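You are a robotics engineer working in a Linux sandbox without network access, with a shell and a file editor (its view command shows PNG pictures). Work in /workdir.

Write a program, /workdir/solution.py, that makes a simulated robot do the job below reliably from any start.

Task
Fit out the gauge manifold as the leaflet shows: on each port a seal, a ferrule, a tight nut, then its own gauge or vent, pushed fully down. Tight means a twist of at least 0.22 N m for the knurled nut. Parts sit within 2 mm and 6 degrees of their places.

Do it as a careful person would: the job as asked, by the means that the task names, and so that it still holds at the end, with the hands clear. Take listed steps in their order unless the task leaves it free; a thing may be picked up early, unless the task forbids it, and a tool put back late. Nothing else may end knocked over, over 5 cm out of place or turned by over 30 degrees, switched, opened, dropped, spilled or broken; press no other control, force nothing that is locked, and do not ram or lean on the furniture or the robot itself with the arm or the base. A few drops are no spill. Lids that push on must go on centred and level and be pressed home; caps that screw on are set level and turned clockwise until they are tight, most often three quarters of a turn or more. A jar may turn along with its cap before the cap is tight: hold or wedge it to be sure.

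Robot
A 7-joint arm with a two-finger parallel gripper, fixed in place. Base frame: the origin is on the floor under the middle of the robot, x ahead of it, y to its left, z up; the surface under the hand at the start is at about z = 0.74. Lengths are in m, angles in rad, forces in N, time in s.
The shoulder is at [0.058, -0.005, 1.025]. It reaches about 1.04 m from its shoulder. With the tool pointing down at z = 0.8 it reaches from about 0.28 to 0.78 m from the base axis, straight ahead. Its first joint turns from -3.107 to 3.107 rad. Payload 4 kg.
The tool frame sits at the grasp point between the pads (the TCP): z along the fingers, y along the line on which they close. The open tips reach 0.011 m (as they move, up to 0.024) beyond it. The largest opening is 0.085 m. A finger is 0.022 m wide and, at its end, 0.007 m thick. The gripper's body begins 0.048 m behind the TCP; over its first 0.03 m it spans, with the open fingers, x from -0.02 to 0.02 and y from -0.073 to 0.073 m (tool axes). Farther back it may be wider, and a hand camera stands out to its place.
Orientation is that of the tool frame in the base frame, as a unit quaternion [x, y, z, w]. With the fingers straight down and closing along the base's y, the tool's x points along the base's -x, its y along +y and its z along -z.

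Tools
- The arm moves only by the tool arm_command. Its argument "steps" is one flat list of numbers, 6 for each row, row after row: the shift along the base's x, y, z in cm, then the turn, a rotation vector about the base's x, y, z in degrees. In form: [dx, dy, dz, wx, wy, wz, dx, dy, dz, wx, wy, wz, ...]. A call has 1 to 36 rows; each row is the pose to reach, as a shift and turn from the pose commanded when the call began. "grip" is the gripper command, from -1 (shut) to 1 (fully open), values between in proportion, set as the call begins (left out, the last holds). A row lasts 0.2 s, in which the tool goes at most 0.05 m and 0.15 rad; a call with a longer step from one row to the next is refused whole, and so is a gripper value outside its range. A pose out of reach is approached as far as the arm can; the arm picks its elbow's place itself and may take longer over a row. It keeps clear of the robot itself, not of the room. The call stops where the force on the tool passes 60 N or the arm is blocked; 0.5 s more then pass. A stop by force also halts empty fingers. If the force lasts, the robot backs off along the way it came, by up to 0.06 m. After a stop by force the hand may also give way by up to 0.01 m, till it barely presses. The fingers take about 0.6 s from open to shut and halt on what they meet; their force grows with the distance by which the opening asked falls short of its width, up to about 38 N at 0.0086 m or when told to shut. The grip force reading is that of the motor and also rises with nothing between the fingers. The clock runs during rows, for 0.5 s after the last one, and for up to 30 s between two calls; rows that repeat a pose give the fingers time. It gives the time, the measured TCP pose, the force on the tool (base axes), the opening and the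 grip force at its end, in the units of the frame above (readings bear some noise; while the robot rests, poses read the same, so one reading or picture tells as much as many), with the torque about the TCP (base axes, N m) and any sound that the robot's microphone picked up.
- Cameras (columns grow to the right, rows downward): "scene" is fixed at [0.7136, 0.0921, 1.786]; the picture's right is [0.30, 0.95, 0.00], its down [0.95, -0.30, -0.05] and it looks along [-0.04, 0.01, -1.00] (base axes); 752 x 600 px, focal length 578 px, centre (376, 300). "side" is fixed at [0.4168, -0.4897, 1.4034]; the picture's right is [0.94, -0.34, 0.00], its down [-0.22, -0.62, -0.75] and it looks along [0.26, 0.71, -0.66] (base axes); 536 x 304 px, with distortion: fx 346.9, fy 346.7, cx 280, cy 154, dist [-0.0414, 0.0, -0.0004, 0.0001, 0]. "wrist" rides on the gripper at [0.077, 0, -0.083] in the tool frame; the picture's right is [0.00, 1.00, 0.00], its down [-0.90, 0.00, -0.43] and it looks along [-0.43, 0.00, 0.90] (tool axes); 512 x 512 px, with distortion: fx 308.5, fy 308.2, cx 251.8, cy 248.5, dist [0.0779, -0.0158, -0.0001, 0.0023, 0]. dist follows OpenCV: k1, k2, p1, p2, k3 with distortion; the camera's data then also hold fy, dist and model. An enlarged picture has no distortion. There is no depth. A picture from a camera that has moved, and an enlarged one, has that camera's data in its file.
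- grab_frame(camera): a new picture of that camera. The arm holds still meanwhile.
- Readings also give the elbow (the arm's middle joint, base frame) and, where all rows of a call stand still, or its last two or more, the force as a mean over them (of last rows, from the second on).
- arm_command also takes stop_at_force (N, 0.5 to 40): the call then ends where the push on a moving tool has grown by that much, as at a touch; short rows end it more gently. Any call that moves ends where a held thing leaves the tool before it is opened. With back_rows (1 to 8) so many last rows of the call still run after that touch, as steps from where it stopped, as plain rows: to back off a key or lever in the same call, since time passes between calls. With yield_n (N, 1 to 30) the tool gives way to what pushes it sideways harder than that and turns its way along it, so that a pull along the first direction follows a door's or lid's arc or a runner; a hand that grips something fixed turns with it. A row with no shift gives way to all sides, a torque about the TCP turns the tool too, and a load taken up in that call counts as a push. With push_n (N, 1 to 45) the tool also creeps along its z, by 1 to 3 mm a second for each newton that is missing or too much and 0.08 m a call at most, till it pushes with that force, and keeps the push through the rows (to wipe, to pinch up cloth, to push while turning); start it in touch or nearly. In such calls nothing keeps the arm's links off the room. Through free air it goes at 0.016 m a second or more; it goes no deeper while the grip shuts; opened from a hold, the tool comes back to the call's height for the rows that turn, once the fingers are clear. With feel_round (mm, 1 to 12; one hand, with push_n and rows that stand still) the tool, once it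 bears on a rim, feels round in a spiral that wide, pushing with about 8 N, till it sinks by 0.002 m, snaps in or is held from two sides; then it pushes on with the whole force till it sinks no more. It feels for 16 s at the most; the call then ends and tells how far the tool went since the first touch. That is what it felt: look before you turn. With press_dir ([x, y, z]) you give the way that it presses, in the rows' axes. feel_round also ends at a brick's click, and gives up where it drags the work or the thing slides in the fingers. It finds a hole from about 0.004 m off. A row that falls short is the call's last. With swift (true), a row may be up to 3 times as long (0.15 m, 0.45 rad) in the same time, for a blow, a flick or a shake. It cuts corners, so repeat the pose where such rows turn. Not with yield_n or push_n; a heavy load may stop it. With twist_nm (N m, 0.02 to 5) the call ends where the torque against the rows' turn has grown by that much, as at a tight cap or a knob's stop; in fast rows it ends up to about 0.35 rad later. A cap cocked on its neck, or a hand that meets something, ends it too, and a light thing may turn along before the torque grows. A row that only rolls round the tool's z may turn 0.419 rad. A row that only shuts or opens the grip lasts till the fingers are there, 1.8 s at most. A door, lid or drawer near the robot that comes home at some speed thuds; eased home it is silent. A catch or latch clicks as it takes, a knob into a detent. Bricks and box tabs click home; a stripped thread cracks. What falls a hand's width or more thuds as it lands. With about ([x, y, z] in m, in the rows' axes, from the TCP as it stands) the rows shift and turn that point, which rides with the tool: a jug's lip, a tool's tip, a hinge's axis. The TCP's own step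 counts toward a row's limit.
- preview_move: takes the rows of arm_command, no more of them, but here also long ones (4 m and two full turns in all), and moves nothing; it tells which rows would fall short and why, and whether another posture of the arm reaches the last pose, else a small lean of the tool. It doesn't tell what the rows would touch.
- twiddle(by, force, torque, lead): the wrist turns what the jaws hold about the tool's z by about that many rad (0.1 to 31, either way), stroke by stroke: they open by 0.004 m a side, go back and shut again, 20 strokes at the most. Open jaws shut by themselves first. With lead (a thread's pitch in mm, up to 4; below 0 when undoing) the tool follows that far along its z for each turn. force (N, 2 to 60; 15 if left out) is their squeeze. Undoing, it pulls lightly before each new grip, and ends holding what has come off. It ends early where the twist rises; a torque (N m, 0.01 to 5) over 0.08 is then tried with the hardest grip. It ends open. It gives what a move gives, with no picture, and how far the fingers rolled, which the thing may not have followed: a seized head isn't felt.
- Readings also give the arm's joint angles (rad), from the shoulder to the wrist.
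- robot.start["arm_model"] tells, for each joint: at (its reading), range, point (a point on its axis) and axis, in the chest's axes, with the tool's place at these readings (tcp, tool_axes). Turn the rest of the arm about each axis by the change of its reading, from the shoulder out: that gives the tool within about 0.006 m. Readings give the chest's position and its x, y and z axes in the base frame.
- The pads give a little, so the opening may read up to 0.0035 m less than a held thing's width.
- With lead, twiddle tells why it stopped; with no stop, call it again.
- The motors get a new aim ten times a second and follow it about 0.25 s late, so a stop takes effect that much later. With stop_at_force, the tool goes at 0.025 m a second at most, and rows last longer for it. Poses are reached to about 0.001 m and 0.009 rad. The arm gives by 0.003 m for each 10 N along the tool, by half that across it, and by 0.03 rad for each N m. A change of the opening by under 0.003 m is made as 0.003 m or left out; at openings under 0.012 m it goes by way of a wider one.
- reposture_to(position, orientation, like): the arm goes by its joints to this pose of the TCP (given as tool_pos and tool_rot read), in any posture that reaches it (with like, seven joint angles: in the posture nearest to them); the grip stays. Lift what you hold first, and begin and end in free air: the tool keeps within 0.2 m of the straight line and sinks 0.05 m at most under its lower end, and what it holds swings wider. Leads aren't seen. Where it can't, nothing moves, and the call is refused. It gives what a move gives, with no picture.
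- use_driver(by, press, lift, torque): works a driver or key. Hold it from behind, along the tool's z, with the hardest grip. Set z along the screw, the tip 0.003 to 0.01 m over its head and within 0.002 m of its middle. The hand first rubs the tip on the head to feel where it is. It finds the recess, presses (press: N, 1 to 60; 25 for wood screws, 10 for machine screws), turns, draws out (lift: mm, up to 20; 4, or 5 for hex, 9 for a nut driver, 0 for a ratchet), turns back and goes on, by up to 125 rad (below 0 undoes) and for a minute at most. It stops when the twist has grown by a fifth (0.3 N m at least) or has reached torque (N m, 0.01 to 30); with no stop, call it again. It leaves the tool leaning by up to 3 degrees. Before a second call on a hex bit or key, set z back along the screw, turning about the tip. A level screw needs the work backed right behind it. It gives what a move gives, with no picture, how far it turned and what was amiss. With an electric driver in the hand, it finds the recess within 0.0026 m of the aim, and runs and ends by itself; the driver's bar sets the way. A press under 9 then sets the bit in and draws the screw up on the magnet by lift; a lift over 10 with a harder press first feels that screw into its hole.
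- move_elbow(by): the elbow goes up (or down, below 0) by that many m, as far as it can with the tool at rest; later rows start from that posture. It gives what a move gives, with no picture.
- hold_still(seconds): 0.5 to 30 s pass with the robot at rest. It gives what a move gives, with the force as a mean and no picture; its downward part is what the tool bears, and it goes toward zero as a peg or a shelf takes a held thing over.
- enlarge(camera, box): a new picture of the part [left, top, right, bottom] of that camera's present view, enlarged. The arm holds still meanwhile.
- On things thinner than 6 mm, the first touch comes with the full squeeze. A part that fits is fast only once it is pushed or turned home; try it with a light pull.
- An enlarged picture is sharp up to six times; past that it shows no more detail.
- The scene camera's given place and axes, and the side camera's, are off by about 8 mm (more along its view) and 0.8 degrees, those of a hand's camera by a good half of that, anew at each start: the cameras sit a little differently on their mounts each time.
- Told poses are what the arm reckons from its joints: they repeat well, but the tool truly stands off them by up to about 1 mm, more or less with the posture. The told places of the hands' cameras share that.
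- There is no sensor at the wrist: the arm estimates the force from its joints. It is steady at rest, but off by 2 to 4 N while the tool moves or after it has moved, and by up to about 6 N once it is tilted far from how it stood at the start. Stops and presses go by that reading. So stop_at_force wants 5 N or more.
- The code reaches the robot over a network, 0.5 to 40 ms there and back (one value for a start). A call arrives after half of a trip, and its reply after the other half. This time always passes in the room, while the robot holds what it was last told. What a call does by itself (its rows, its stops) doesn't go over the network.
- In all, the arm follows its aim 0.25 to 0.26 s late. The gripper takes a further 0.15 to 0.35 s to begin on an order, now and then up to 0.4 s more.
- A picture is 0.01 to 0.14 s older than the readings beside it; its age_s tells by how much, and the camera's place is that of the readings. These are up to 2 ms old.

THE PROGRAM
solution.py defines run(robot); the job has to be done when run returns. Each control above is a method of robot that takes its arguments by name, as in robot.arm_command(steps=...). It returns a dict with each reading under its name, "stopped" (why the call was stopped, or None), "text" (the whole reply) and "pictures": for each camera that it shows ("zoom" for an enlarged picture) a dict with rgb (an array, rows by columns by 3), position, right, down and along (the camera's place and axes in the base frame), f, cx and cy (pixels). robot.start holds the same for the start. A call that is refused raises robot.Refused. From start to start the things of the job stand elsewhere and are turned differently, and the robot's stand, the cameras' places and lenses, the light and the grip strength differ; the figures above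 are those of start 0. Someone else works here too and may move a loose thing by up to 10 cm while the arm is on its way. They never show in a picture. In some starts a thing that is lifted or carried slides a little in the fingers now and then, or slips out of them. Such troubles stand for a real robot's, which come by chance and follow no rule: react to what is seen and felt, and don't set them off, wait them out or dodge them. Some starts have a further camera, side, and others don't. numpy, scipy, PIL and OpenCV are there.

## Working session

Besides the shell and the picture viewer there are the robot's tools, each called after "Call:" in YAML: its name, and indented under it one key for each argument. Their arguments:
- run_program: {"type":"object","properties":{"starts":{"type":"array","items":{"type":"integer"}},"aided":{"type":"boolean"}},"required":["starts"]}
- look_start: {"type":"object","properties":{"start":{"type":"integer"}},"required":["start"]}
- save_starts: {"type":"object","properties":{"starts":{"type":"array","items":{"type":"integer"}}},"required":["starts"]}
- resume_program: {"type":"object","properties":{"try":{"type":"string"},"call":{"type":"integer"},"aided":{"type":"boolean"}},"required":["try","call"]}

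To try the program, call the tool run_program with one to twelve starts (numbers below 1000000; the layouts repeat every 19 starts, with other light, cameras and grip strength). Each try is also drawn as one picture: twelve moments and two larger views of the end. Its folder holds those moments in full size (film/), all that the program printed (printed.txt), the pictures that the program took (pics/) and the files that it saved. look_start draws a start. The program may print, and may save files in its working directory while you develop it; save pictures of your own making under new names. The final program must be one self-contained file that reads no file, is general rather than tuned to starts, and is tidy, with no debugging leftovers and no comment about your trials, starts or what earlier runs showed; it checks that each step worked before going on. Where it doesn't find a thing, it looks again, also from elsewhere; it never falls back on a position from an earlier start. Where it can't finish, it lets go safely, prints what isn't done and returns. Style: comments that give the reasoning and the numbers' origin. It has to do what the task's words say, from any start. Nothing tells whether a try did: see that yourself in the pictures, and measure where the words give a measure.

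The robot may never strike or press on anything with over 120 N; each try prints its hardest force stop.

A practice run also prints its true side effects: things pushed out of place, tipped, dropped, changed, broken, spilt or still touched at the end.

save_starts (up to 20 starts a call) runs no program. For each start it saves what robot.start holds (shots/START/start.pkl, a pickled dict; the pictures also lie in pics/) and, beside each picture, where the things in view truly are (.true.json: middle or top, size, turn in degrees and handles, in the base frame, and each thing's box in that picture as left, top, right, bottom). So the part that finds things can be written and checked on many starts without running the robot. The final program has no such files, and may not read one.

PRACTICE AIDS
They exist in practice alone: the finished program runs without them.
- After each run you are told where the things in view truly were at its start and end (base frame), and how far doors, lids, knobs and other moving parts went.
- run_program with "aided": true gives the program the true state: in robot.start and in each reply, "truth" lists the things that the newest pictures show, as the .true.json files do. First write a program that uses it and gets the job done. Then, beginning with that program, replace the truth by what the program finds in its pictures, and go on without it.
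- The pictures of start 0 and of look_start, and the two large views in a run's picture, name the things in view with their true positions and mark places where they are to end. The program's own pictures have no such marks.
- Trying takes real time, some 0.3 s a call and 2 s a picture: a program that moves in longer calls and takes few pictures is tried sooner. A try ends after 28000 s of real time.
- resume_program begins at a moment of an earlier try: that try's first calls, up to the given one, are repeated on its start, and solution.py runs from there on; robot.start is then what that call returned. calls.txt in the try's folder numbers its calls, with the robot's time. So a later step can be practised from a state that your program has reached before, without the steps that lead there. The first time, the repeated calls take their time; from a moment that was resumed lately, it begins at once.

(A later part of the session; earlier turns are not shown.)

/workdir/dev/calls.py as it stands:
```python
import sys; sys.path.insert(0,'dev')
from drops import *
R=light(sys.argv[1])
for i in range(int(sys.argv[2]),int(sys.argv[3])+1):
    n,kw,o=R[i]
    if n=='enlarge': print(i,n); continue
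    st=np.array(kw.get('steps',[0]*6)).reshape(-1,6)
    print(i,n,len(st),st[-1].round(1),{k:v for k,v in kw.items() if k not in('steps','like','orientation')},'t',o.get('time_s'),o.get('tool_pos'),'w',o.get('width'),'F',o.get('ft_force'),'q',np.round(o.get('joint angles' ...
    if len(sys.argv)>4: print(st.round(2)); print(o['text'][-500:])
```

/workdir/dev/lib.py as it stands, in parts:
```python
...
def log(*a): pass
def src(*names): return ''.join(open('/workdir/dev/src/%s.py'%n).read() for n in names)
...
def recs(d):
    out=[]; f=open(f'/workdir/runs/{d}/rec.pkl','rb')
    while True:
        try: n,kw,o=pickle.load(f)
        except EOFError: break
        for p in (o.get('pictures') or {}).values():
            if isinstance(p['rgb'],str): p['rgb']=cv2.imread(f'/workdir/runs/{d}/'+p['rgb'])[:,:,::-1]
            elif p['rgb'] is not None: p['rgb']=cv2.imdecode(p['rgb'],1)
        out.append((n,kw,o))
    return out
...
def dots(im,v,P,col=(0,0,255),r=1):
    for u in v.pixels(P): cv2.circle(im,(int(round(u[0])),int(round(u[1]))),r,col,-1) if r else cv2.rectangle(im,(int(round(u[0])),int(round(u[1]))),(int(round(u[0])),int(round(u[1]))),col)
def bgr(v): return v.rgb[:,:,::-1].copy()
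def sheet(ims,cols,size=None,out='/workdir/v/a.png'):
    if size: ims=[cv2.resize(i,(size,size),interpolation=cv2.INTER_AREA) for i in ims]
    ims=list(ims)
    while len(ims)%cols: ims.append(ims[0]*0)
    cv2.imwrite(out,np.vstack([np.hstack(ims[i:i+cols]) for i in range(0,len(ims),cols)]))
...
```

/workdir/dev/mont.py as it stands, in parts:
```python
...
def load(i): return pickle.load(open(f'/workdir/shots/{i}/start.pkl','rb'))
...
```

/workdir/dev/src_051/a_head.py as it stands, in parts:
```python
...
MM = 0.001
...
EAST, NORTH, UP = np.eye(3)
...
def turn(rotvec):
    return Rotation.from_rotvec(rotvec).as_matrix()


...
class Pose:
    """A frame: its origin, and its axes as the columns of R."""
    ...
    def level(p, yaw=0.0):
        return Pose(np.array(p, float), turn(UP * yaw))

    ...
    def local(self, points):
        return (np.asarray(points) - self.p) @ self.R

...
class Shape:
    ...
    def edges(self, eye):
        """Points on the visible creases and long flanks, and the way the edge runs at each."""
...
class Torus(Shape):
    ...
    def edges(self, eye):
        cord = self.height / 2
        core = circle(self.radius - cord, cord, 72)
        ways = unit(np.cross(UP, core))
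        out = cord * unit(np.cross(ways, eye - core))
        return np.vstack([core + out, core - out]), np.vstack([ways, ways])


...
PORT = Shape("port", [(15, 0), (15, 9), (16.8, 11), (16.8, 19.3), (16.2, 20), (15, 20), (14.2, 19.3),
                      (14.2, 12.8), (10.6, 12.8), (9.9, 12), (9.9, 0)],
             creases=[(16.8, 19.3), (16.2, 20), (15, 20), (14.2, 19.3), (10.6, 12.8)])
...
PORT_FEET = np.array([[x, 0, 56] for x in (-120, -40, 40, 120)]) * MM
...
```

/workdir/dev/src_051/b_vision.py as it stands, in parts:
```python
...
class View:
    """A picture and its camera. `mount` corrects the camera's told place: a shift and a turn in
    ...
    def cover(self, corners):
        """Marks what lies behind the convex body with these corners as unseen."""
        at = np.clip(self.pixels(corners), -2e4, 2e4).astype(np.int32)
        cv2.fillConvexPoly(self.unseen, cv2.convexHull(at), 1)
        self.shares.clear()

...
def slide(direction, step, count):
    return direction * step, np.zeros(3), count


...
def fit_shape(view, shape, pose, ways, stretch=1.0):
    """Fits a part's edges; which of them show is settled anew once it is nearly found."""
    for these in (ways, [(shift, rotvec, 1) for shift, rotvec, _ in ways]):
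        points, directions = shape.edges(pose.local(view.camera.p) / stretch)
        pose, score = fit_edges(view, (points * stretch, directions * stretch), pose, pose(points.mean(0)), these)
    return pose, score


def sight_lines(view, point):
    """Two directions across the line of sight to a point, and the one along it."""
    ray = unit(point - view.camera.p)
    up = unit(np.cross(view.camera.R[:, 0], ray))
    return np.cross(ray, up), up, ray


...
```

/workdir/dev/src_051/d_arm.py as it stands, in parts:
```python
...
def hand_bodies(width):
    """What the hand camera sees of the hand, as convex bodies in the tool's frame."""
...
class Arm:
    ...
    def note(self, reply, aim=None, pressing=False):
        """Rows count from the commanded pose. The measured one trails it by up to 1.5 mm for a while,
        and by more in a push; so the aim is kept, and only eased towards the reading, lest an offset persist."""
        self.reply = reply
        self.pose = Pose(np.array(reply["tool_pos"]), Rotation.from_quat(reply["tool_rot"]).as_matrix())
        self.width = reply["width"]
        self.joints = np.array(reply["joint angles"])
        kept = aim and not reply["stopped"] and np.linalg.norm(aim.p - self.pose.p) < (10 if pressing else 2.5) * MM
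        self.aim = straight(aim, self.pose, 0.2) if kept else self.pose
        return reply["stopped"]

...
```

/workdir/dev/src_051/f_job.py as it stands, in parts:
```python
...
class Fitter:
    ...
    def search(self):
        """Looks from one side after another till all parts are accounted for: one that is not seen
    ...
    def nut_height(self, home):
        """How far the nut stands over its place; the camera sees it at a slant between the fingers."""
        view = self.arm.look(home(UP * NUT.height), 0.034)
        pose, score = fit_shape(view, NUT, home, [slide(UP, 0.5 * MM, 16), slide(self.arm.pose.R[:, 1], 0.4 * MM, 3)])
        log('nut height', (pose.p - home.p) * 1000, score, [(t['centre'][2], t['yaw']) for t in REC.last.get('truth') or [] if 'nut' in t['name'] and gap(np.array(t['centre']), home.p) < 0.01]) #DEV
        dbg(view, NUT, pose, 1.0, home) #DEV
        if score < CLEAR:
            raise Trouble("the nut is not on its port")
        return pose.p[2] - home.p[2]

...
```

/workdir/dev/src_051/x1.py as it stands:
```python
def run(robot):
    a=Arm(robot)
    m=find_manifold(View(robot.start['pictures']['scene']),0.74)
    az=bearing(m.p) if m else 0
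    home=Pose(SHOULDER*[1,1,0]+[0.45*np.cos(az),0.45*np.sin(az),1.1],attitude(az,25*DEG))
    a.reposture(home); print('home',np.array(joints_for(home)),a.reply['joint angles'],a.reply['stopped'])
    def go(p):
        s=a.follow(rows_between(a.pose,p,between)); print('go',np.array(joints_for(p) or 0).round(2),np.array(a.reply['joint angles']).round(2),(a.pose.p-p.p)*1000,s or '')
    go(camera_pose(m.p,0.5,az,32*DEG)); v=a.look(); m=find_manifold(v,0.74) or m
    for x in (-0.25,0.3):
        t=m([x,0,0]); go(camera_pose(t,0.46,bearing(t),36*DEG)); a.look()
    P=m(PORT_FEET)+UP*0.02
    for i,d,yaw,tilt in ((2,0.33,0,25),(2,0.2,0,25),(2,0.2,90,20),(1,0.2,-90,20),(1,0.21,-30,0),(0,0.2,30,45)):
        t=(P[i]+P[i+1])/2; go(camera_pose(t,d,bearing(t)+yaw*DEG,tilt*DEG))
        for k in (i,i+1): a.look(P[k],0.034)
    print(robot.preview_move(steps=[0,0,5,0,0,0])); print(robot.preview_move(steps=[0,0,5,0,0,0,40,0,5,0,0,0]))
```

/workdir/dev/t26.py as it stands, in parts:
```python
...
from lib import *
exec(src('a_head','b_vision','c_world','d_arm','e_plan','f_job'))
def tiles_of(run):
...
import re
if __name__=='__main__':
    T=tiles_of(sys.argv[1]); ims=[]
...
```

```bash
cd /workdir; cat > dev/t29.py <<'E'
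import sys; sys.path.insert(0,'dev')
from lib import *
exec(src('a_head','b_vision','c_world','d_arm','e_plan'))
import re
def load_cal(run):
    out=[]; f=open(f'/workdir/runs/{run}/rec.pkl','rb')
    while len(out)<25:
        n,kw,o=pickle.load(f)
        for p in (o.get('pictures') or {}).values():
            if isinstance(p['rgb'],str): p['rgb']=cv2.imread(f'/workdir/runs/{run}/'+p['rgb'])[:,:,::-1]
        out.append((n,kw,o))
    line=[l for l in open(f'/workdir/runs/{run}/log.txt') if '] cal ' in l][0]
    x=np.array([float(a) for a in re.findall(r'\[([^\]]*)\]',line)[1].split()])/1000
    shots=[]; 
    for k,(first,i) in enumerate(zip((2,2,2,1,1,0),(4,7,10,13,16,19))):
        for j in (0,1):
            v=View(out[i+j][2]['pictures']['zoom'],x[:6],np.ones(3)); o=out[i-1][2]
            pose=Pose(np.array(o['tool_pos']),Rotation.from_quat(o['tool_rot']).as_matrix())
            for body in hand_bodies(o['width']+2*MM): v.cover(pose(body))
            v.q=o['joint angles']; v.tool=pose
            shots.append((first+j,v))
    return x,shots
def sighting(port, view, x, step, count, depths):
    view.camera = view.told * Pose(x[:3], turn(x[3:6]))
    foot = Pose.level(x[6:9], x[9])(PORT_FEET[port])
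    u, v, ray = sight_lines(view, foot + UP * PORT.height)
    ways = [slide(u, step, count), slide(v, step, count), slide(ray, 6 * MM, depths)]
    pose, sc = fit_shape(view, PORT, Pose.level(foot), ways if depths else ways[:2])
    return port, view.told, view.camera.local(pose(UP * PORT.height)), np.array([u, v]), sc, pose
def misses(x, table, sightings, w=0.02):
    rims = Pose.level(x[6:9], x[9])(PORT_FEET + UP * PORT.height)
    off = [across @ ((told * Pose(x[:3], turn(x[3:6])))(seen) - rims[port]) for port, told, seen, across,*_ in sightings]
    return np.concatenate([np.ravel(off) / (0.2 * MM), x[:3] / (5 * MM), x[3:6] / 0.008, [(x[8] - table) / (w * MM)]])
if __name__=='__main__':
  for run in sys.argv[1:]:
    x,shots=load_cal(run); print(run,x*1000)
    S=[sighting(p,v,x,0.3*MM,8,0) for p,v in shots]
    print(' scores',[round(float(s[4]),1) for s in S])
    for w in (0.02,50):
        for loss in ('soft_l1','linear'):
            y=least_squares(misses,x,x_scale=MM,loss=loss,args=[x[8],S,w]).x
            print(' ',w,loss,(y*1000).round(2),(misses(y,x[8],S,w)[:-7]*0.2).round(1))
    ims=[]
    for (p,v),s in zip(shots,S):
        im=bgr(v); dots(im,v,s[5](PORT.edges(s[5].local(v.camera.p))[0])); ims.append(im)
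    sheet(ims,4,380)
E
python3 dev/t29.py 051_start110 051_start114 051_start111 051_start113
```

```text
051_start110 [  -0.98    3.28    1.89  -13.35    0.74    3.09  685.59  110.24  740.46 1570.72]
 scores [5.4, 5.4, 5.5, 5.6, 3.5, 5.2, 5.6, 4.7, 2.7, 3.8, 5.9, 4.5]
  0.02 soft_l1 [  -1.      3.26    1.89  -13.4     0.8     3.1   685.59  110.24  740.46 1570.71] [-0.1  0.   0.   0.  -0.   0.1 -0.   0.1 -0.1 -0.2 -0.1 -0.1  0.1 -0.1  0.1 -0.1  0.1  0.   0.   0.  -0.   0.1 -0.   0.1]
  0.02 linear [  -1.      3.29    1.9   -13.24    0.83    3.16  685.59  110.24  740.46 1570.66] [-0.1  0.   0.1  0.  -0.   0.1 -0.   0.  -0.1 -0.2 -0.1 -0.1  0.1 -0.1  0.1 -0.1  0.1  0.   0.   0.  -0.   0.1 -0.   0.1]
  50 soft_l1 [  -1.      3.28    1.78  -13.35    0.85    3.16  685.59  110.23  740.58 1570.64] [-0.1  0.   0.   0.  -0.   0.1 -0.   0.  -0.1 -0.1 -0.1 -0.1  0.1 -0.1  0.1 -0.1  0.1  0.1  0.   0.1 -0.   0.  -0.   0.1]
  50 linear [  -1.01    3.32    1.78  -13.19    0.88    3.23  685.59  110.23  740.58 1570.58] [-0.1  0.   0.1  0.  -0.   0.1 -0.   0.  -0.1 -0.1 -0.1 -0.1  0.1 -0.1  0.1 -0.1  0.1  0.1  0.   0.1 -0.   0.  -0.   0.1]
051_start114 [   1.32    2.93   -2.64    2.35    1.95    3.28  684.42  160.56  740.06 1569.61]
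 scores [6.2, 5.9, 6.0, 5.8, 4.6, 5.8, 6.3, 5.3, 3.2, 4.4, 6.2, 4.9]
  0.02 soft_l1 [   1.32    2.92   -2.64    2.33    1.96    3.29  684.41  160.55  740.06 1569.61] [-0.1  0.   0.1 -0.1 -0.  -0.1 -0.1 -0.1  0.1 -0.2  0.1 -0.2 -0.   0.   0.   0.   0.2  0.   0.1  0.1 -0.2  0.3 -0.2  0.4]
  0.02 linear [   1.33    2.96   -2.58    2.41    1.85    3.04  684.42  160.57  740.06 1569.83] [-0.1  0.   0.1 -0.1 -0.  -0.1 -0.1 -0.1  0.1 -0.2  0.1 -0.2 -0.  -0.   0.   0.   0.2  0.   0.2  0.  -0.2  0.3 -0.3  0.3]
  50 soft_l1 [   1.31    3.     -2.99    2.52    2.03    3.12  684.43  160.53  740.42 1569.77] [-0.1  0.   0.1 -0.1 -0.  -0.1 -0.1 -0.1  0.1 -0.1  0.1 -0.2 -0.  -0.   0.  -0.   0.2  0.1  0.1  0.2 -0.2  0.2 -0.3  0.3]
  50 linear [   1.32    3.05   -3.      2.64    2.01    3.25  684.42  160.53  740.49 1569.59] [-0.1  0.   0.1 -0.1 -0.  -0.1 -0.1 -0.1  0.1 -0.1  0.1 -0.2 -0.  -0.1  0.  -0.   0.2  0.1  0.1  0.2 -0.2  0.2 -0.2  0.2]
051_start111 [   1.18    2.79   -2.68   -3.14   -1.24    3.9   635.96  209.02  740.56 1569.52]
 scores [5.8, 5.4, 5.7, 5.3, 4.5, 5.3, 5.7, 4.7, 2.8, 3.7, 5.9, 4.7]
  0.02 soft_l1 [   1.19    2.79   -2.66   -3.12   -1.28    3.87  635.96  209.02  740.56 1569.52] [ 0.  -0.   0.   0.   0.1  0.   0.1 -0.  -0.1 -0.1 -0.1 -0.2  0.6 -0.1  0.6 -0.2 -0.8  0.3 -0.4  0.4 -0.   0.1 -0.1  0. ]
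  0.02 linear [   1.09    2.86   -2.83   -2.99   -1.03    4.22  635.89  209.06  740.56 1569.2 ] [ 0.1 -0.1  0.1  0.   0.2 -0.   0.1 -0.  -0.2 -0.3 -0.1 -0.3  0.5 -0.   0.5 -0.2 -0.8  0.3 -0.4  0.4  0.1  0.1 -0.   0. ]
  50 soft_l1 [   1.21    2.76   -2.15   -3.16   -1.51    3.54  635.96  209.07  740.06 1569.77] [ 0.  -0.   0.   0.   0.2  0.   0.1 -0.  -0.1 -0.2 -0.1 -0.3  0.6 -0.1  0.6 -0.2 -0.8  0.1 -0.4  0.2 -0.   0.2 -0.1  0.1]
  50 linear [   1.11    2.76   -2.27   -3.21   -1.25    4.04  635.89  209.12  739.99 1569.42] [ 0.1 -0.   0.1  0.1  0.2  0.   0.1 -0.  -0.2 -0.3 -0.2 -0.3  0.5  0.   0.5 -0.1 -0.7  0.2 -0.4  0.2  0.1  0.2 -0.   0.2]
051_start113 [   1.21    1.11   -6.59   -4.3   -10.85    8.11  684.75  109.17  740.06 1569.14]
 scores [6.1, 5.7, 5.8, 5.6, 4.2, 5.8, 6.1, 5.2, 3.3, 4.4, 6.1, 5.1]
  0.02 soft_l1 [   1.19    1.1    -6.59   -4.31  -10.79    8.05  684.76  109.17  740.06 1569.13] [ 0.   0.   0.  -0.  -1.1 -0.  -1.2 -0.2  0.1 -0.5  0.3 -0.4  0.   0.1  0.   0.2  0.3 -0.   0.3  0.  -0.1  0.6 -0.4  0.7]
  0.02 linear [   1.64    0.98   -6.26   -4.83  -12.48    6.53  684.8   109.32  740.06 1570.69] [ 0.  -0.   0.1 -0.1 -0.9  0.  -0.9 -0.2  0.3 -0.6  0.5 -0.6  0.2  0.2  0.2  0.4  0.5 -0.   0.5  0.  -0.1  0.4 -0.3  0.5]
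  50 soft_l1 [   1.12    1.3    -7.35   -3.86  -10.51    7.03  684.8   109.14  740.78 1569.99] [ 0.  -0.   0.  -0.  -1.1 -0.1 -1.2 -0.3  0.2 -0.5  0.4 -0.4  0.  -0.   0.1  0.1  0.3  0.1  0.2  0.2 -0.2  0.2 -0.6  0.4]
  50 linear [   1.62    1.14   -6.96   -4.41  -12.19    7.09  684.79  109.24  740.77 1570.15] [ 0.  -0.   0.1 -0.1 -0.9 -0.  -0.9 -0.2  0.3 -0.5  0.5 -0.5  0.2  0.1  0.2  0.3  0.4  0.2  0.5  0.3 -0.1  0.3 -0.3  0.3]
```

View /workdir/v/a.png

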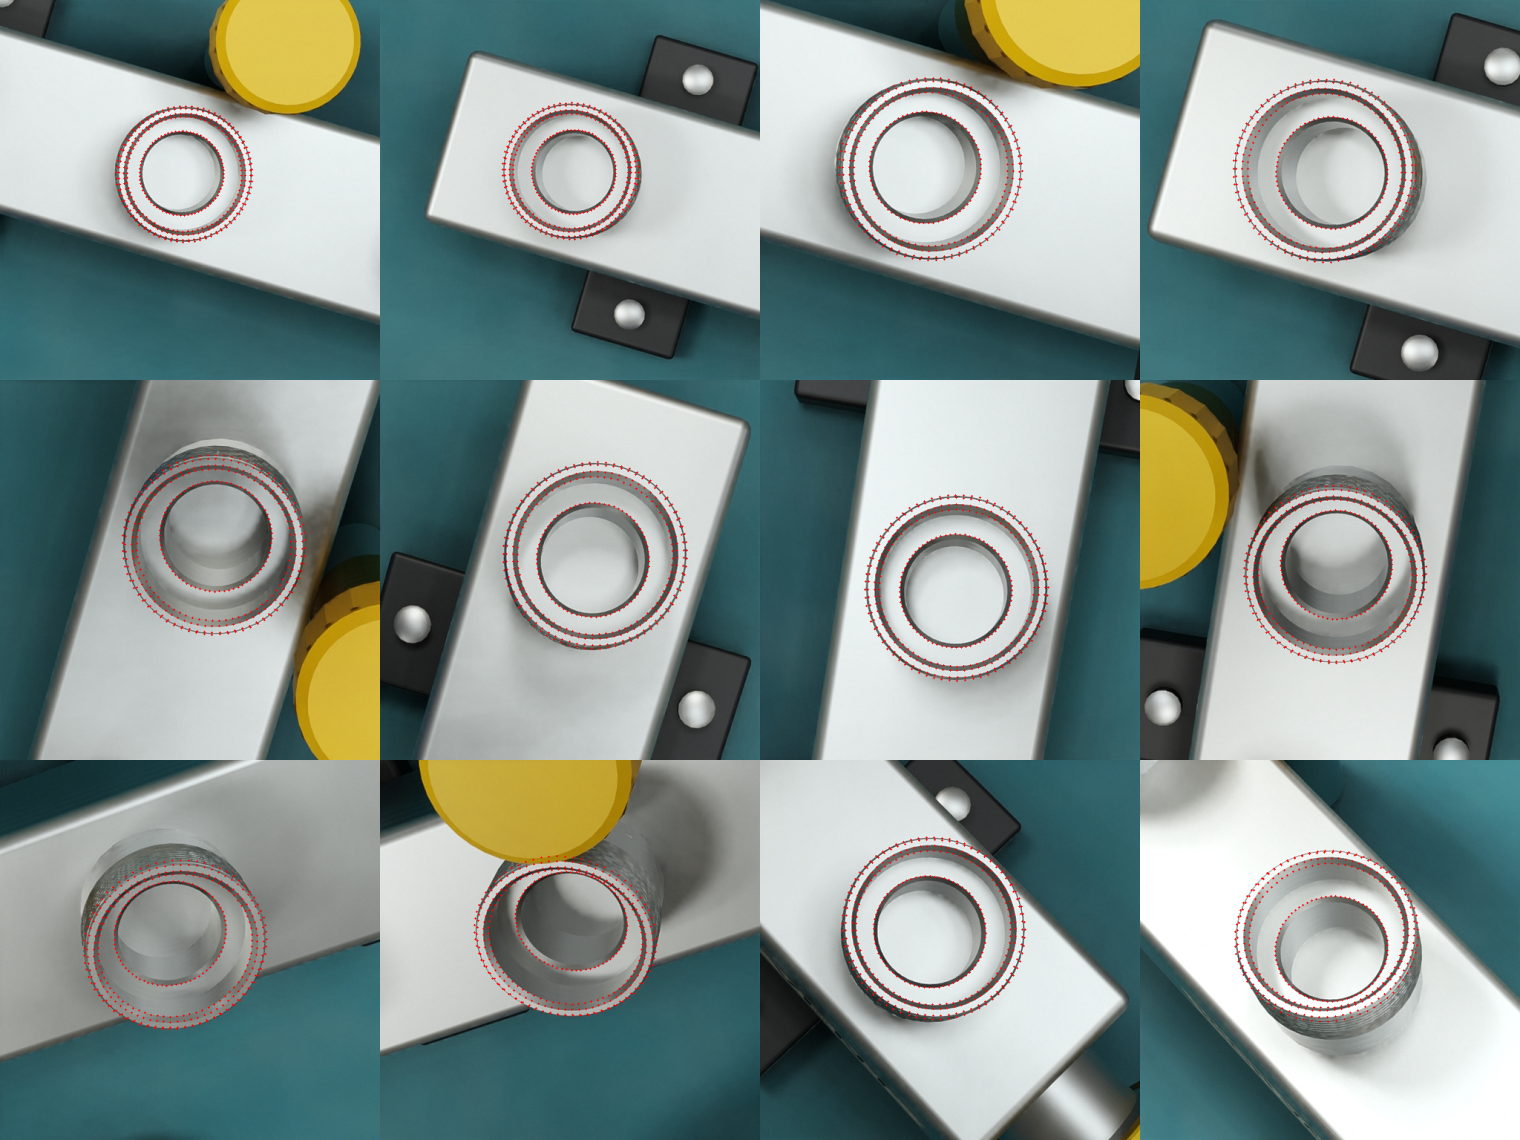

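```bash
cd /workdir; grep -E "nut height" runs/051_start110/log.txt | head -6 | cut -c1-120; grep -E "nut height" runs/051_start114/log.txt | head -6 | cut -c1-120; python3 - <<'E'
import sys; sys.path.insert(0,'dev')
from lib import *
import re
ns=[int(l[1:l.index(']')]) for l in open('runs/051_start110/log.txt') if 'nut height' in l][:3]
ims=[cv2.imread('runs/051_start113/d%04d.jpg'%n) for n in (202,223,232)]+[cv2.imread('runs/051_start110/d%04d.jpg'%n) for n in ns]
sheet(ims,3,500)
E
python3 dev/calls.py 051_start113 198 233 | cut -c1-200
```

```text
[217] nut height [0.0547 0.0302 4.9844] 3.697 [(0.822, -66.0)]
[238] nut height [-0.0547 -0.0302  0.7812] 3.668 [(0.818, 174.0)]
[247] nut height [0.0656 0.0363 0.5158] 3.733 [(0.817, -64.0)]
[269] nut height [0.0101 0.0074 5.1875] 3.583 [(0.822, -31.0)]
[290] nut height [0.0503 0.0371 0.8126] 3.498 [(0.818, -152.0)]
[299] nut height [0.0501 0.0373 0.6564] 3.53 [(0.817, -53.0)]
[188] nut height [0.3848 0.2566 5.4371] 4.123 [(0.822, 25.0)]
[209] nut height [0.4971 0.336  1.2834] 4.002 [(0.818, -97.0)]
[218] nut height [0.6752 0.4519 0.8615] 4.132 [(0.817, 3.0)]
[242] nut height [0.3398 0.295  5.6086] 4.036 [(0.822, -13.0)]
[263] nut height [0.2065 0.1816 1.0474] 4.139 [(0.818, -134.0)]
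[272] nut height [0.2838 0.2451 1.0486] 4.071 [(0.817, -6.0)]
198 enlarge
199 arm_command 19 [  2.6  -0.   -2.  -20.7  12.4 118.5] {'grip': 0.15294117647058814} t 336.0 [0.6851, -0.0108, 0.8939] w 0.0492 F [0.5, 1.3, 0.5] q [-0.22  0.93 -0.5   0.97  0.4   1.32  1.88] 
200 arm_command 6 [-0. -0. -4. -0. -0. -0.] {} t 337.8 [0.6845, -0.0115, 0.8536] w 0.0492 F [1.6, 0.1, 0.9] q [-0.22  0.97 -0.48  1.03  0.42  1.23  1.86] 
201 arm_command 8 [ 0.   0.  -2.2  0.   0.  -0. ] {'stop_at_force': 12} t 339.9 [0.6846, -0.0108, 0.8322] w 0.0492 F [0.8, -0.3, -0.6] q [-0.22  0.99 -0.48  1.05  0.43  1.18  1.85] 
202 enlarge
203 arm_command 1 [0 0 0 0 0 0] {'grip': -1.0} t 341.5 [0.6852, -0.0105, 0.8325] w 0.0399 F [2.6, 1.2, -1.2] q [-0.22  0.99 -0.48  1.06  0.43  1.18  1.85] 
204 arm_command 15 [ -0.   -0.   -0.1  -0.1   0.  119.9] {} t 347.0 [0.6841, -0.0107, 0.8304] w 0.0399 F [2.8, 1.4, 1.2] q [ 0.4   1.13  1.08  1.09 -0.94  1.4  -1.59] 
205 arm_command 1 [0 0 0 0 0 0] {'grip': 0.15294117647058814} t 348.9 [0.6842, -0.0105, 0.8312] w 0.0495 F [2.4, 1.4, 1.9] q [ 0.4   1.12  1.09  1.1  -0.94  1.39 -1.59] 
206 arm_command 15 [   0.    -0.     0.1    0.    -0.  -120. ] {} t 353.4 [0.6841, -0.0114, 0.8324] w 0.0495 F [2.8, 0.4, -1.2] q [-0.39  1.15 -1.03  1.04  0.92  1.36  1.61] 
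207 arm_command 1 [0 0 0 0 0 0] {'grip': -1.0} t 355.0 [0.6856, -0.0104, 0.833] w 0.0408 F [5.1, 1.2, -1.1] q [-0.39  1.15 -1.03  1.04  0.93  1.36  1.61] 
208 arm_command 15 [ -0.    0.   -0.1  -0.1   0.  120. ] {} t 360.2 [0.684, -0.0106, 0.8302] w 0.0408 F [3.1, -0.5, -4.8] q [ 0.39  1.1   1.03  1.1  -0.9   1.36 -1.6 ] 
209 arm_command 1 [0 0 0 0 0 0] {'grip': 0.15294117647058814} t 362.4 [0.6839, -0.0109, 0.8291] w 0.0489 F [2.9, -0.5, -0.7] q [ 0.39  1.1   1.03  1.1  -0.9   1.36 -1.6 ] 
210 arm_command 15 [   0.    -0.     0.2    0.1   -0.1 -120. ] {} t 367.0 [0.6839, -0.0107, 0.8332] w 0.0489 F [2.0, -0.7, -1.0] q [-0.38  1.13 -0.97  1.05  0.88  1.34  1.63] 
211 arm_command 1 [0 0 0 0 0 0] {'grip': -1.0} t 368.6 [0.6854, -0.0101, 0.8337] w 0.0408 F [4.0, 0.6, -0.6] q [-0.38  1.13 -0.97  1.04  0.88  1.34  1.63] 
212 arm_command 15 [ -0.   -0.   -0.1  -0.1   0.1 120. ] {} t 373.2 [0.684, -0.011, 0.8314] w 0.0408 F [0.2, 1.2, -1.4] q [ 0.39  1.12  1.06  1.1  -0.92  1.38 -1.6 ] 
213 arm_command 1 [0 0 0 0 0 0] {'grip': 0.15294117647058814} t 374.3 [0.6849, -0.0117, 0.8327] w 0.0489 F [2.0, 0.1, -1.1] q [ 0.39  1.12  1.06  1.09 -0.92  1.38 -1.6 ] 
214 arm_command 15 [   0.     0.     0.1    0.    -0.  -119.9] {} t 378.8 [0.6842, -0.0113, 0.8329] w 0.0489 F [2.5, -0.1, 0.3] q [-0.38  1.14 -1.    1.04  0.9   1.36  1.62] 
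215 arm_command 1 [0 0 0 0 0 0] {'grip': -1.0} t 380.4 [0.6856, -0.0104, 0.8334] w 0.0399 F [5.8, -0.1, 0.5] q [-0.38  1.14 -1.    1.04  0.9   1.35  1.62] 
216 arm_command 15 [ -0.   -0.   -0.1  -0.   -0.  120. ] {} t 385.7 [0.6838, -0.0111, 0.8309] w 0.0399 F [3.1, 3.0, 0.1] q [ 0.38  1.09  1.    1.1  -0.87  1.35 -1.61] 
217 arm_command 1 [0 0 0 0 0 0] {'grip': 0.15294117647058814} t 387.5 [0.684, -0.011, 0.8324] w 0.0495 F [3.0, 1.1, 0.5] q [ 0.38  1.09  1.    1.09 -0.87  1.35 -1.62] 
218 arm_command 15 [   0.     0.     0.1   -0.    -0.  -120. ] {} t 392.1 [0.6844, -0.0109, 0.8334] w 0.0495 F [1.9, -0.2, -0.8] q [-0.39  1.15 -1.03  1.04  0.93  1.37  1.61] 
219 arm_command 1 [0 0 0 0 0 0] {'grip': -1.0} t 393.7 [0.6854, -0.0103, 0.8337] w 0.0408 F [5.9, 0.5, -0.9] q [-0.39  1.15 -1.03  1.04  0.94  1.36  1.61] 
220 arm_command 15 [ -0.   -0.   -0.1  -0.1   0.1 119.9] {} t 398.9 [0.684, -0.0108, 0.8313] w 0.0408 F [0.8, 2.9, -3.0] q [ 0.39  1.1   1.03  1.1  -0.9   1.36 -1.6 ] 
221 arm_command 1 [0 0 0 0 0 0] {'grip': 0.15294117647058814} t 400.8 [0.6845, -0.0111, 0.8321] w 0.0492 F [0.9, 2.0, 0.5] q [ 0.39  1.1   1.03  1.1  -0.9   1.36 -1.6 ] 
222 arm_command 15 [   0.     0.     0.1    0.1    0.  -120. ] {} t 405.3 [0.6842, -0.0109, 0.8332] w 0.0492 F [3.1, 0.4, -0.3] q [-0.38  1.13 -0.97  1.04  0.87  1.34  1.63] 
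223 enlarge
224 arm_command 1 [0 0 0 0 0 0] {'grip': -1.0} t 406.9 [0.6853, -0.0103, 0.8338] w 0.0408 F [6.1, 1.4, -1.0] q [-0.38  1.13 -0.97  1.04  0.87  1.34  1.63] 
225 arm_command 15 [ -0.   -0.   -0.1  -0.1   0.  120. ] {} t 411.5 [0.6834, -0.0115, 0.8321] w 0.0408 F [-0.2, -1.2, 2.7] q [ 0.39  1.12  1.06  1.09 -0.92  1.39 -1.6 ] 
226 arm_command 1 [0 0 0 0 0 0] {'grip': 0.15294117647058814} t 412.6 [0.6842, -0.0108, 0.8321] w 0.0492 F [1.1, -0.4, 1.8] q [ 0.39  1.11  1.06  1.1  -0.92  1.38 -1.59] 
227 arm_command 15 [   0.     0.     0.1   -0.    -0.  -120. ] {} t 417.1 [0.6842, -0.011, 0.8329] w 0.0492 F [0.6, 0.7, 1.5] q [-0.39  1.14 -1.    1.04  0.9   1.35  1.62] 
228 arm_command 1 [0 0 0 0 0 0] {'grip': -1.0} t 418.7 [0.6856, -0.0103, 0.8333] w 0.0408 F [3.0, 2.9, 2.0] q [-0.38  1.14 -1.    1.03  0.89  1.36  1.63] 
229 arm_command 15 [ -0.   -0.   -0.1  -0.1  -0.1 120. ] {} t 423.2 [0.6834, -0.0118, 0.8316] w 0.0405 F [-1.0, -0.3, 0.6] q [ 0.38  1.09  1.    1.1  -0.87  1.35 -1.61] 
230 arm_command 1 [0 0 0 0 0 0] {'grip': 0.15294117647058814} t 424.6 [0.684, -0.0111, 0.8317] w 0.0489 F [1.2, -0.1, -0.4] q [ 0.38  1.09  1.    1.09 -0.87  1.36 -1.62] 
231 arm_command 15 [   0.     0.     0.1   -0.    -0.  -120. ] {} t 429.2 [0.6844, -0.0114, 0.8322] w 0.0489 F [2.5, 0.7, -0.2] q [-0.39  1.15 -1.02  1.04  0.92  1.37  1.61] 
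232 enlarge
233 arm_command 7 [ 0.   0.   6.3 -0.  -0.1  0.1] {} t 431.1 [0.6845, -0.0109, 0.896] w 0.0489 F [1.4, 0.2, -0.6] q [-0.37  1.08 -1.04  0.95  0.87  1.48  1.66] 
```

View /workdir/v/a.png

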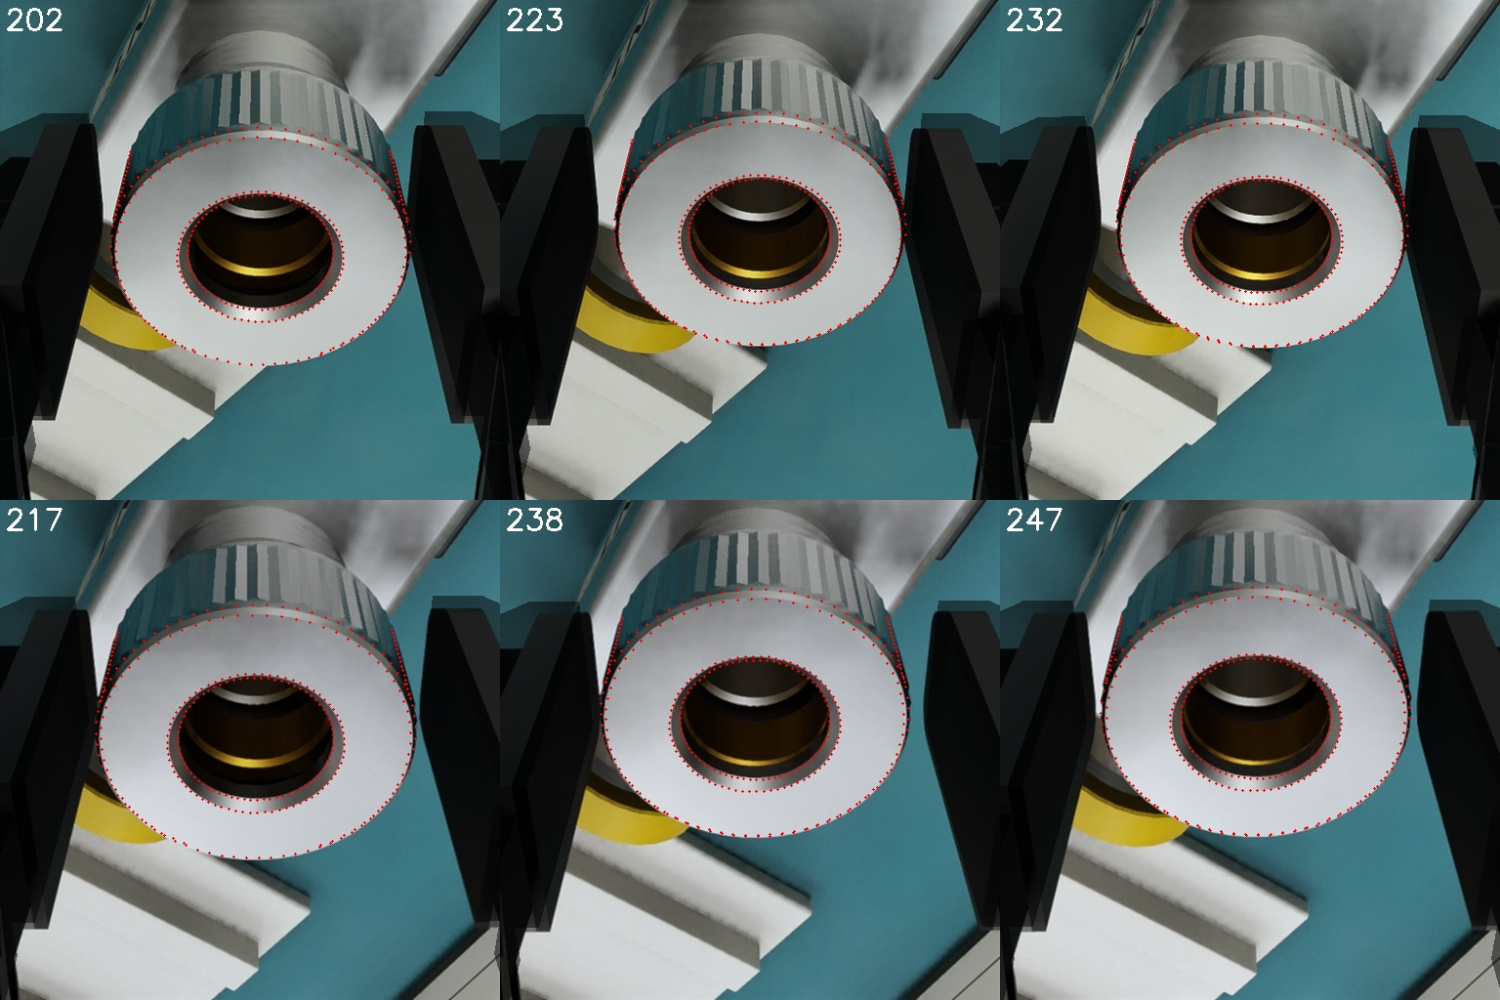

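```bash
cd /workdir; cat > dev/t30.py <<'E'
import sys,glob,re
import numpy as np
rows=[]
for pat in sys.argv[1:]:
  for d in sorted(glob.glob(f'/workdir/runs/{pat}*')):
    try: L=open(d+'/log.txt').read().split('\n')
    except: continue
    cur=None; out=[]
    for l in L:
        if '===== tight' in l: cur=[]; rolled=0; M=[]; G=0
        if cur is None: continue
        m=re.search(r'stroke (\d+) M (\S+) w (\S+) (\S+)',l)
        if m: rolled+=int(m[1]); M.append(float(m[2])); G=float(m[4])
        m=re.search(r'nut height \[(.*?)\] \S+ \[\((\S+), (\S+)\)',l)
        if m: cur.append((rolled,float(m[1].split()[2]),float(m[3]),M)); rolled=0; M=[]
        if '] tight ' in l and cur:
            s=''
            for a,b in zip(cur,cur[1:]):
                lag=(b[0]-(a[2]-b[2])+20)%360-20
                s+=' | %d lag %d dz %.1f'%(b[0],lag,a[1]-b[1])
            print(d[-12:],'G %.0f'%G,'h %.1f %.1f'%(cur[0][1],cur[-1][1]),s,'M',np.round(cur[-1][3],2),l.split()[-1]); cur=None
E
python3 dev/t30.py 051
```

```text
051_start109 G 20 h 4.9 0.4  | 1200 lag -1 dz 4.2 | 480 lag 215 dz 0.3 M [-0.01  0.4 ] True
051_start109 G 19 h 4.8 0.5  | 1200 lag 3 dz 3.9 | 480 lag 249 dz 0.4 M [0.1  0.17] True
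051_start109 G 20 h 5.0 0.4  | 1200 lag 0 dz 4.5 | 480 lag 237 dz 0.0 M [0.17 0.22] True
051_start110 G 30 h 5.0 0.5  | 1200 lag 0 dz 4.2 | 480 lag 242 dz 0.3 M [0.09 0.07] True
051_start110 G 32 h 5.2 0.7  | 1200 lag -1 dz 4.4 | 480 lag 219 dz 0.2 M [0.15 0.13] True
051_start110 G 32 h 4.8 0.4  | 1200 lag -2 dz 4.3 | 480 lag 222 dz 0.2 M [0.04 0.43] True
051_start110 G 32 h 5.1 0.2  | 1200 lag 0 dz 4.5 | 480 lag 245 dz 0.4 M [0.11 0.02] True
051_start111 G 32 h 5.0 0.3  | 1200 lag 25 dz 4.1 | 480 lag 217 dz 0.6 M [0.18 0.05] True
051_start111 G 32 h 5.0 0.8  | 1200 lag 248 dz 3.7 | 480 lag 114 dz 0.8 | 480 lag 336 dz -0.3 M [0.16 0.46] True
051_start111 G 33 h 5.0 0.3  | 1200 lag 168 dz 3.9 | 480 lag 106 dz 1.0 | 480 lag 103 dz -0.1 M [0.36 0.3 ] True
051_start111 G 34 h 4.7 0.2  | 1200 lag 248 dz 3.4 | 480 lag 143 dz 1.0 | 480 lag 323 dz 0.1 M [0.24 0.68] True
051_start113 G 29 h 5.9 2.2  | 1200 lag -1 dz 3.3 | 480 lag 225 dz 0.4 M [0.33 0.23] False
051_start113 G 30 h 6.6 2.1  | 1200 lag 0 dz 3.9 | 480 lag 238 dz 0.5 M [0.13 0.46] False
051_start113 G 30 h 6.5 2.4  | 1200 lag -1 dz 3.8 | 480 lag 228 dz 0.4 M [0.2  0.01] False
051_start113 G 30 h 6.3 1.9  | 1200 lag 0 dz 4.1 | 480 lag 252 dz 0.3 M [0.07 0.47] True
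051_start114 G 42 h 5.4 0.9  | 1200 lag -2 dz 4.2 | 480 lag 220 dz 0.4 M [-0.05 -0.08] True
051_start114 G 40 h 5.6 1.0  | 1200 lag -1 dz 4.6 | 480 lag 248 dz -0.0 M [0.06 0.08] True
051_start114 G 42 h 5.3 1.1  | 1200 lag -1 dz 4.0 | 480 lag 230 dz 0.3 M [-0.11  0.  ] True
051_start114 G 43 h 4.9 0.8  | 1260 lag -5 dz 4.2 | 450 lag 306 dz 0.0 M [ 0.14 -0.08  0.24  0.18  0.37] True
051_start115 G 32 h 4.8 0.1  | 1200 lag -2 dz 4.2 | 480 lag 244 dz 0.4 M [-0.06  0.  ] True
051_start115 G 33 h 4.9 0.3  | 1200 lag -1 dz 4.6 | 480 lag 215 dz -0.1 M [0.  0.2] True
051_start115 G 33 h 5.0 0.1  | 1200 lag -3 dz 4.5 | 480 lag 224 dz 0.4 M [-0.22  0.45] True
051_start115 G 32 h 4.7 0.6  | 1200 lag 2 dz 4.4 | 480 lag 215 dz -0.4 M [-0.04 -0.25] True
051_start116 G 25 h 5.1 0.5  | 1200 lag 0 dz 4.4 | 480 lag 215 dz 0.2 M [0.15 0.36] True
051_start116 G 25 h 4.6 0.3  | 1200 lag 0 dz 4.1 | 480 lag 227 dz 0.2 M [0.09 0.19] True
051_start116 G 25 h 5.0 0.4  | 1200 lag 0 dz 4.5 | 480 lag 217 dz 0.0 M [ 0.11 -0.05] True
051_start116 G 24 h 4.8 0.3  | 1200 lag 1 dz 4.3 | 480 lag 233 dz 0.2 M [0.06 0.14] True
051_start117 G 30 h 4.5 -0.0  | 1200 lag -1 dz 3.9 | 480 lag 210 dz 0.6 M [0.   0.56] True
051_start117 G 30 h 4.5 0.1  | 1200 lag -2 dz 3.9 | 480 lag 213 dz 0.5 M [-0.08  0.41] True
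051_start117 G 30 h 4.3 -0.2  | 1200 lag 0 dz 3.9 | 480 lag 235 dz 0.5 M [-0.05  0.22] True
051_start117 G 30 h 4.6 -0.1  | 1200 lag -2 dz 4.1 | 480 lag 219 dz 0.5 M [-0.07  0.06] True
051_start118 G 31 h 5.2 0.8  | 1200 lag -5 dz 4.3 | 480 lag 282 dz 0.2 M [0.02 0.01] True
051_start118 G 30 h 4.6 0.3  | 1200 lag -4 dz 4.0 | 480 lag 253 dz 0.2 M [0.05 0.14] True
051_start118 G 31 h 4.7 0.1  | 1200 lag -5 dz 4.3 | 480 lag 251 dz 0.2 M [0.01 0.09] True
051_start118 G 31 h 4.4 0.2  | 1200 lag 2 dz 4.1 | 480 lag 242 dz 0.1 M [0.11 0.13] True
051_start119 G 29 h 5.3 0.7  | 1200 lag -3 dz 4.2 | 480 lag 217 dz 0.4 M [-0.03  0.24] True
051_start119 G 29 h 5.0 0.5  | 1200 lag -1 dz 4.2 | 480 lag 206 dz 0.3 M [-0.07  0.05] True
051_start119 G 28 h 5.0 0.5  | 1200 lag -1 dz 4.0 | 480 lag 228 dz 0.5 M [-0.01  0.06] True
051_start119 G 28 h 4.9 0.7  | 1200 lag 0 dz 4.0 | 480 lag 210 dz 0.1 M [0.05 0.21] True
051_start120 G 28 h 5.2 0.6  | 1200 lag -1 dz 4.6 | 480 lag 215 dz -0.0 M [-0.16  0.13] True
051_start120 G 28 h 5.2 0.5  | 1200 lag -1 dz 4.2 | 480 lag 214 dz 0.5 M [-0.16  0.12] True
051_start120 G 28 h 5.3 0.7  | 1200 lag 0 dz 4.7 | 480 lag 224 dz -0.0 M [0.07 0.05] True
051_start120 G 28 h 5.0 0.7  | 1200 lag -1 dz 4.5 | 480 lag 220 dz -0.3 M [0.06 0.  ] True
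```

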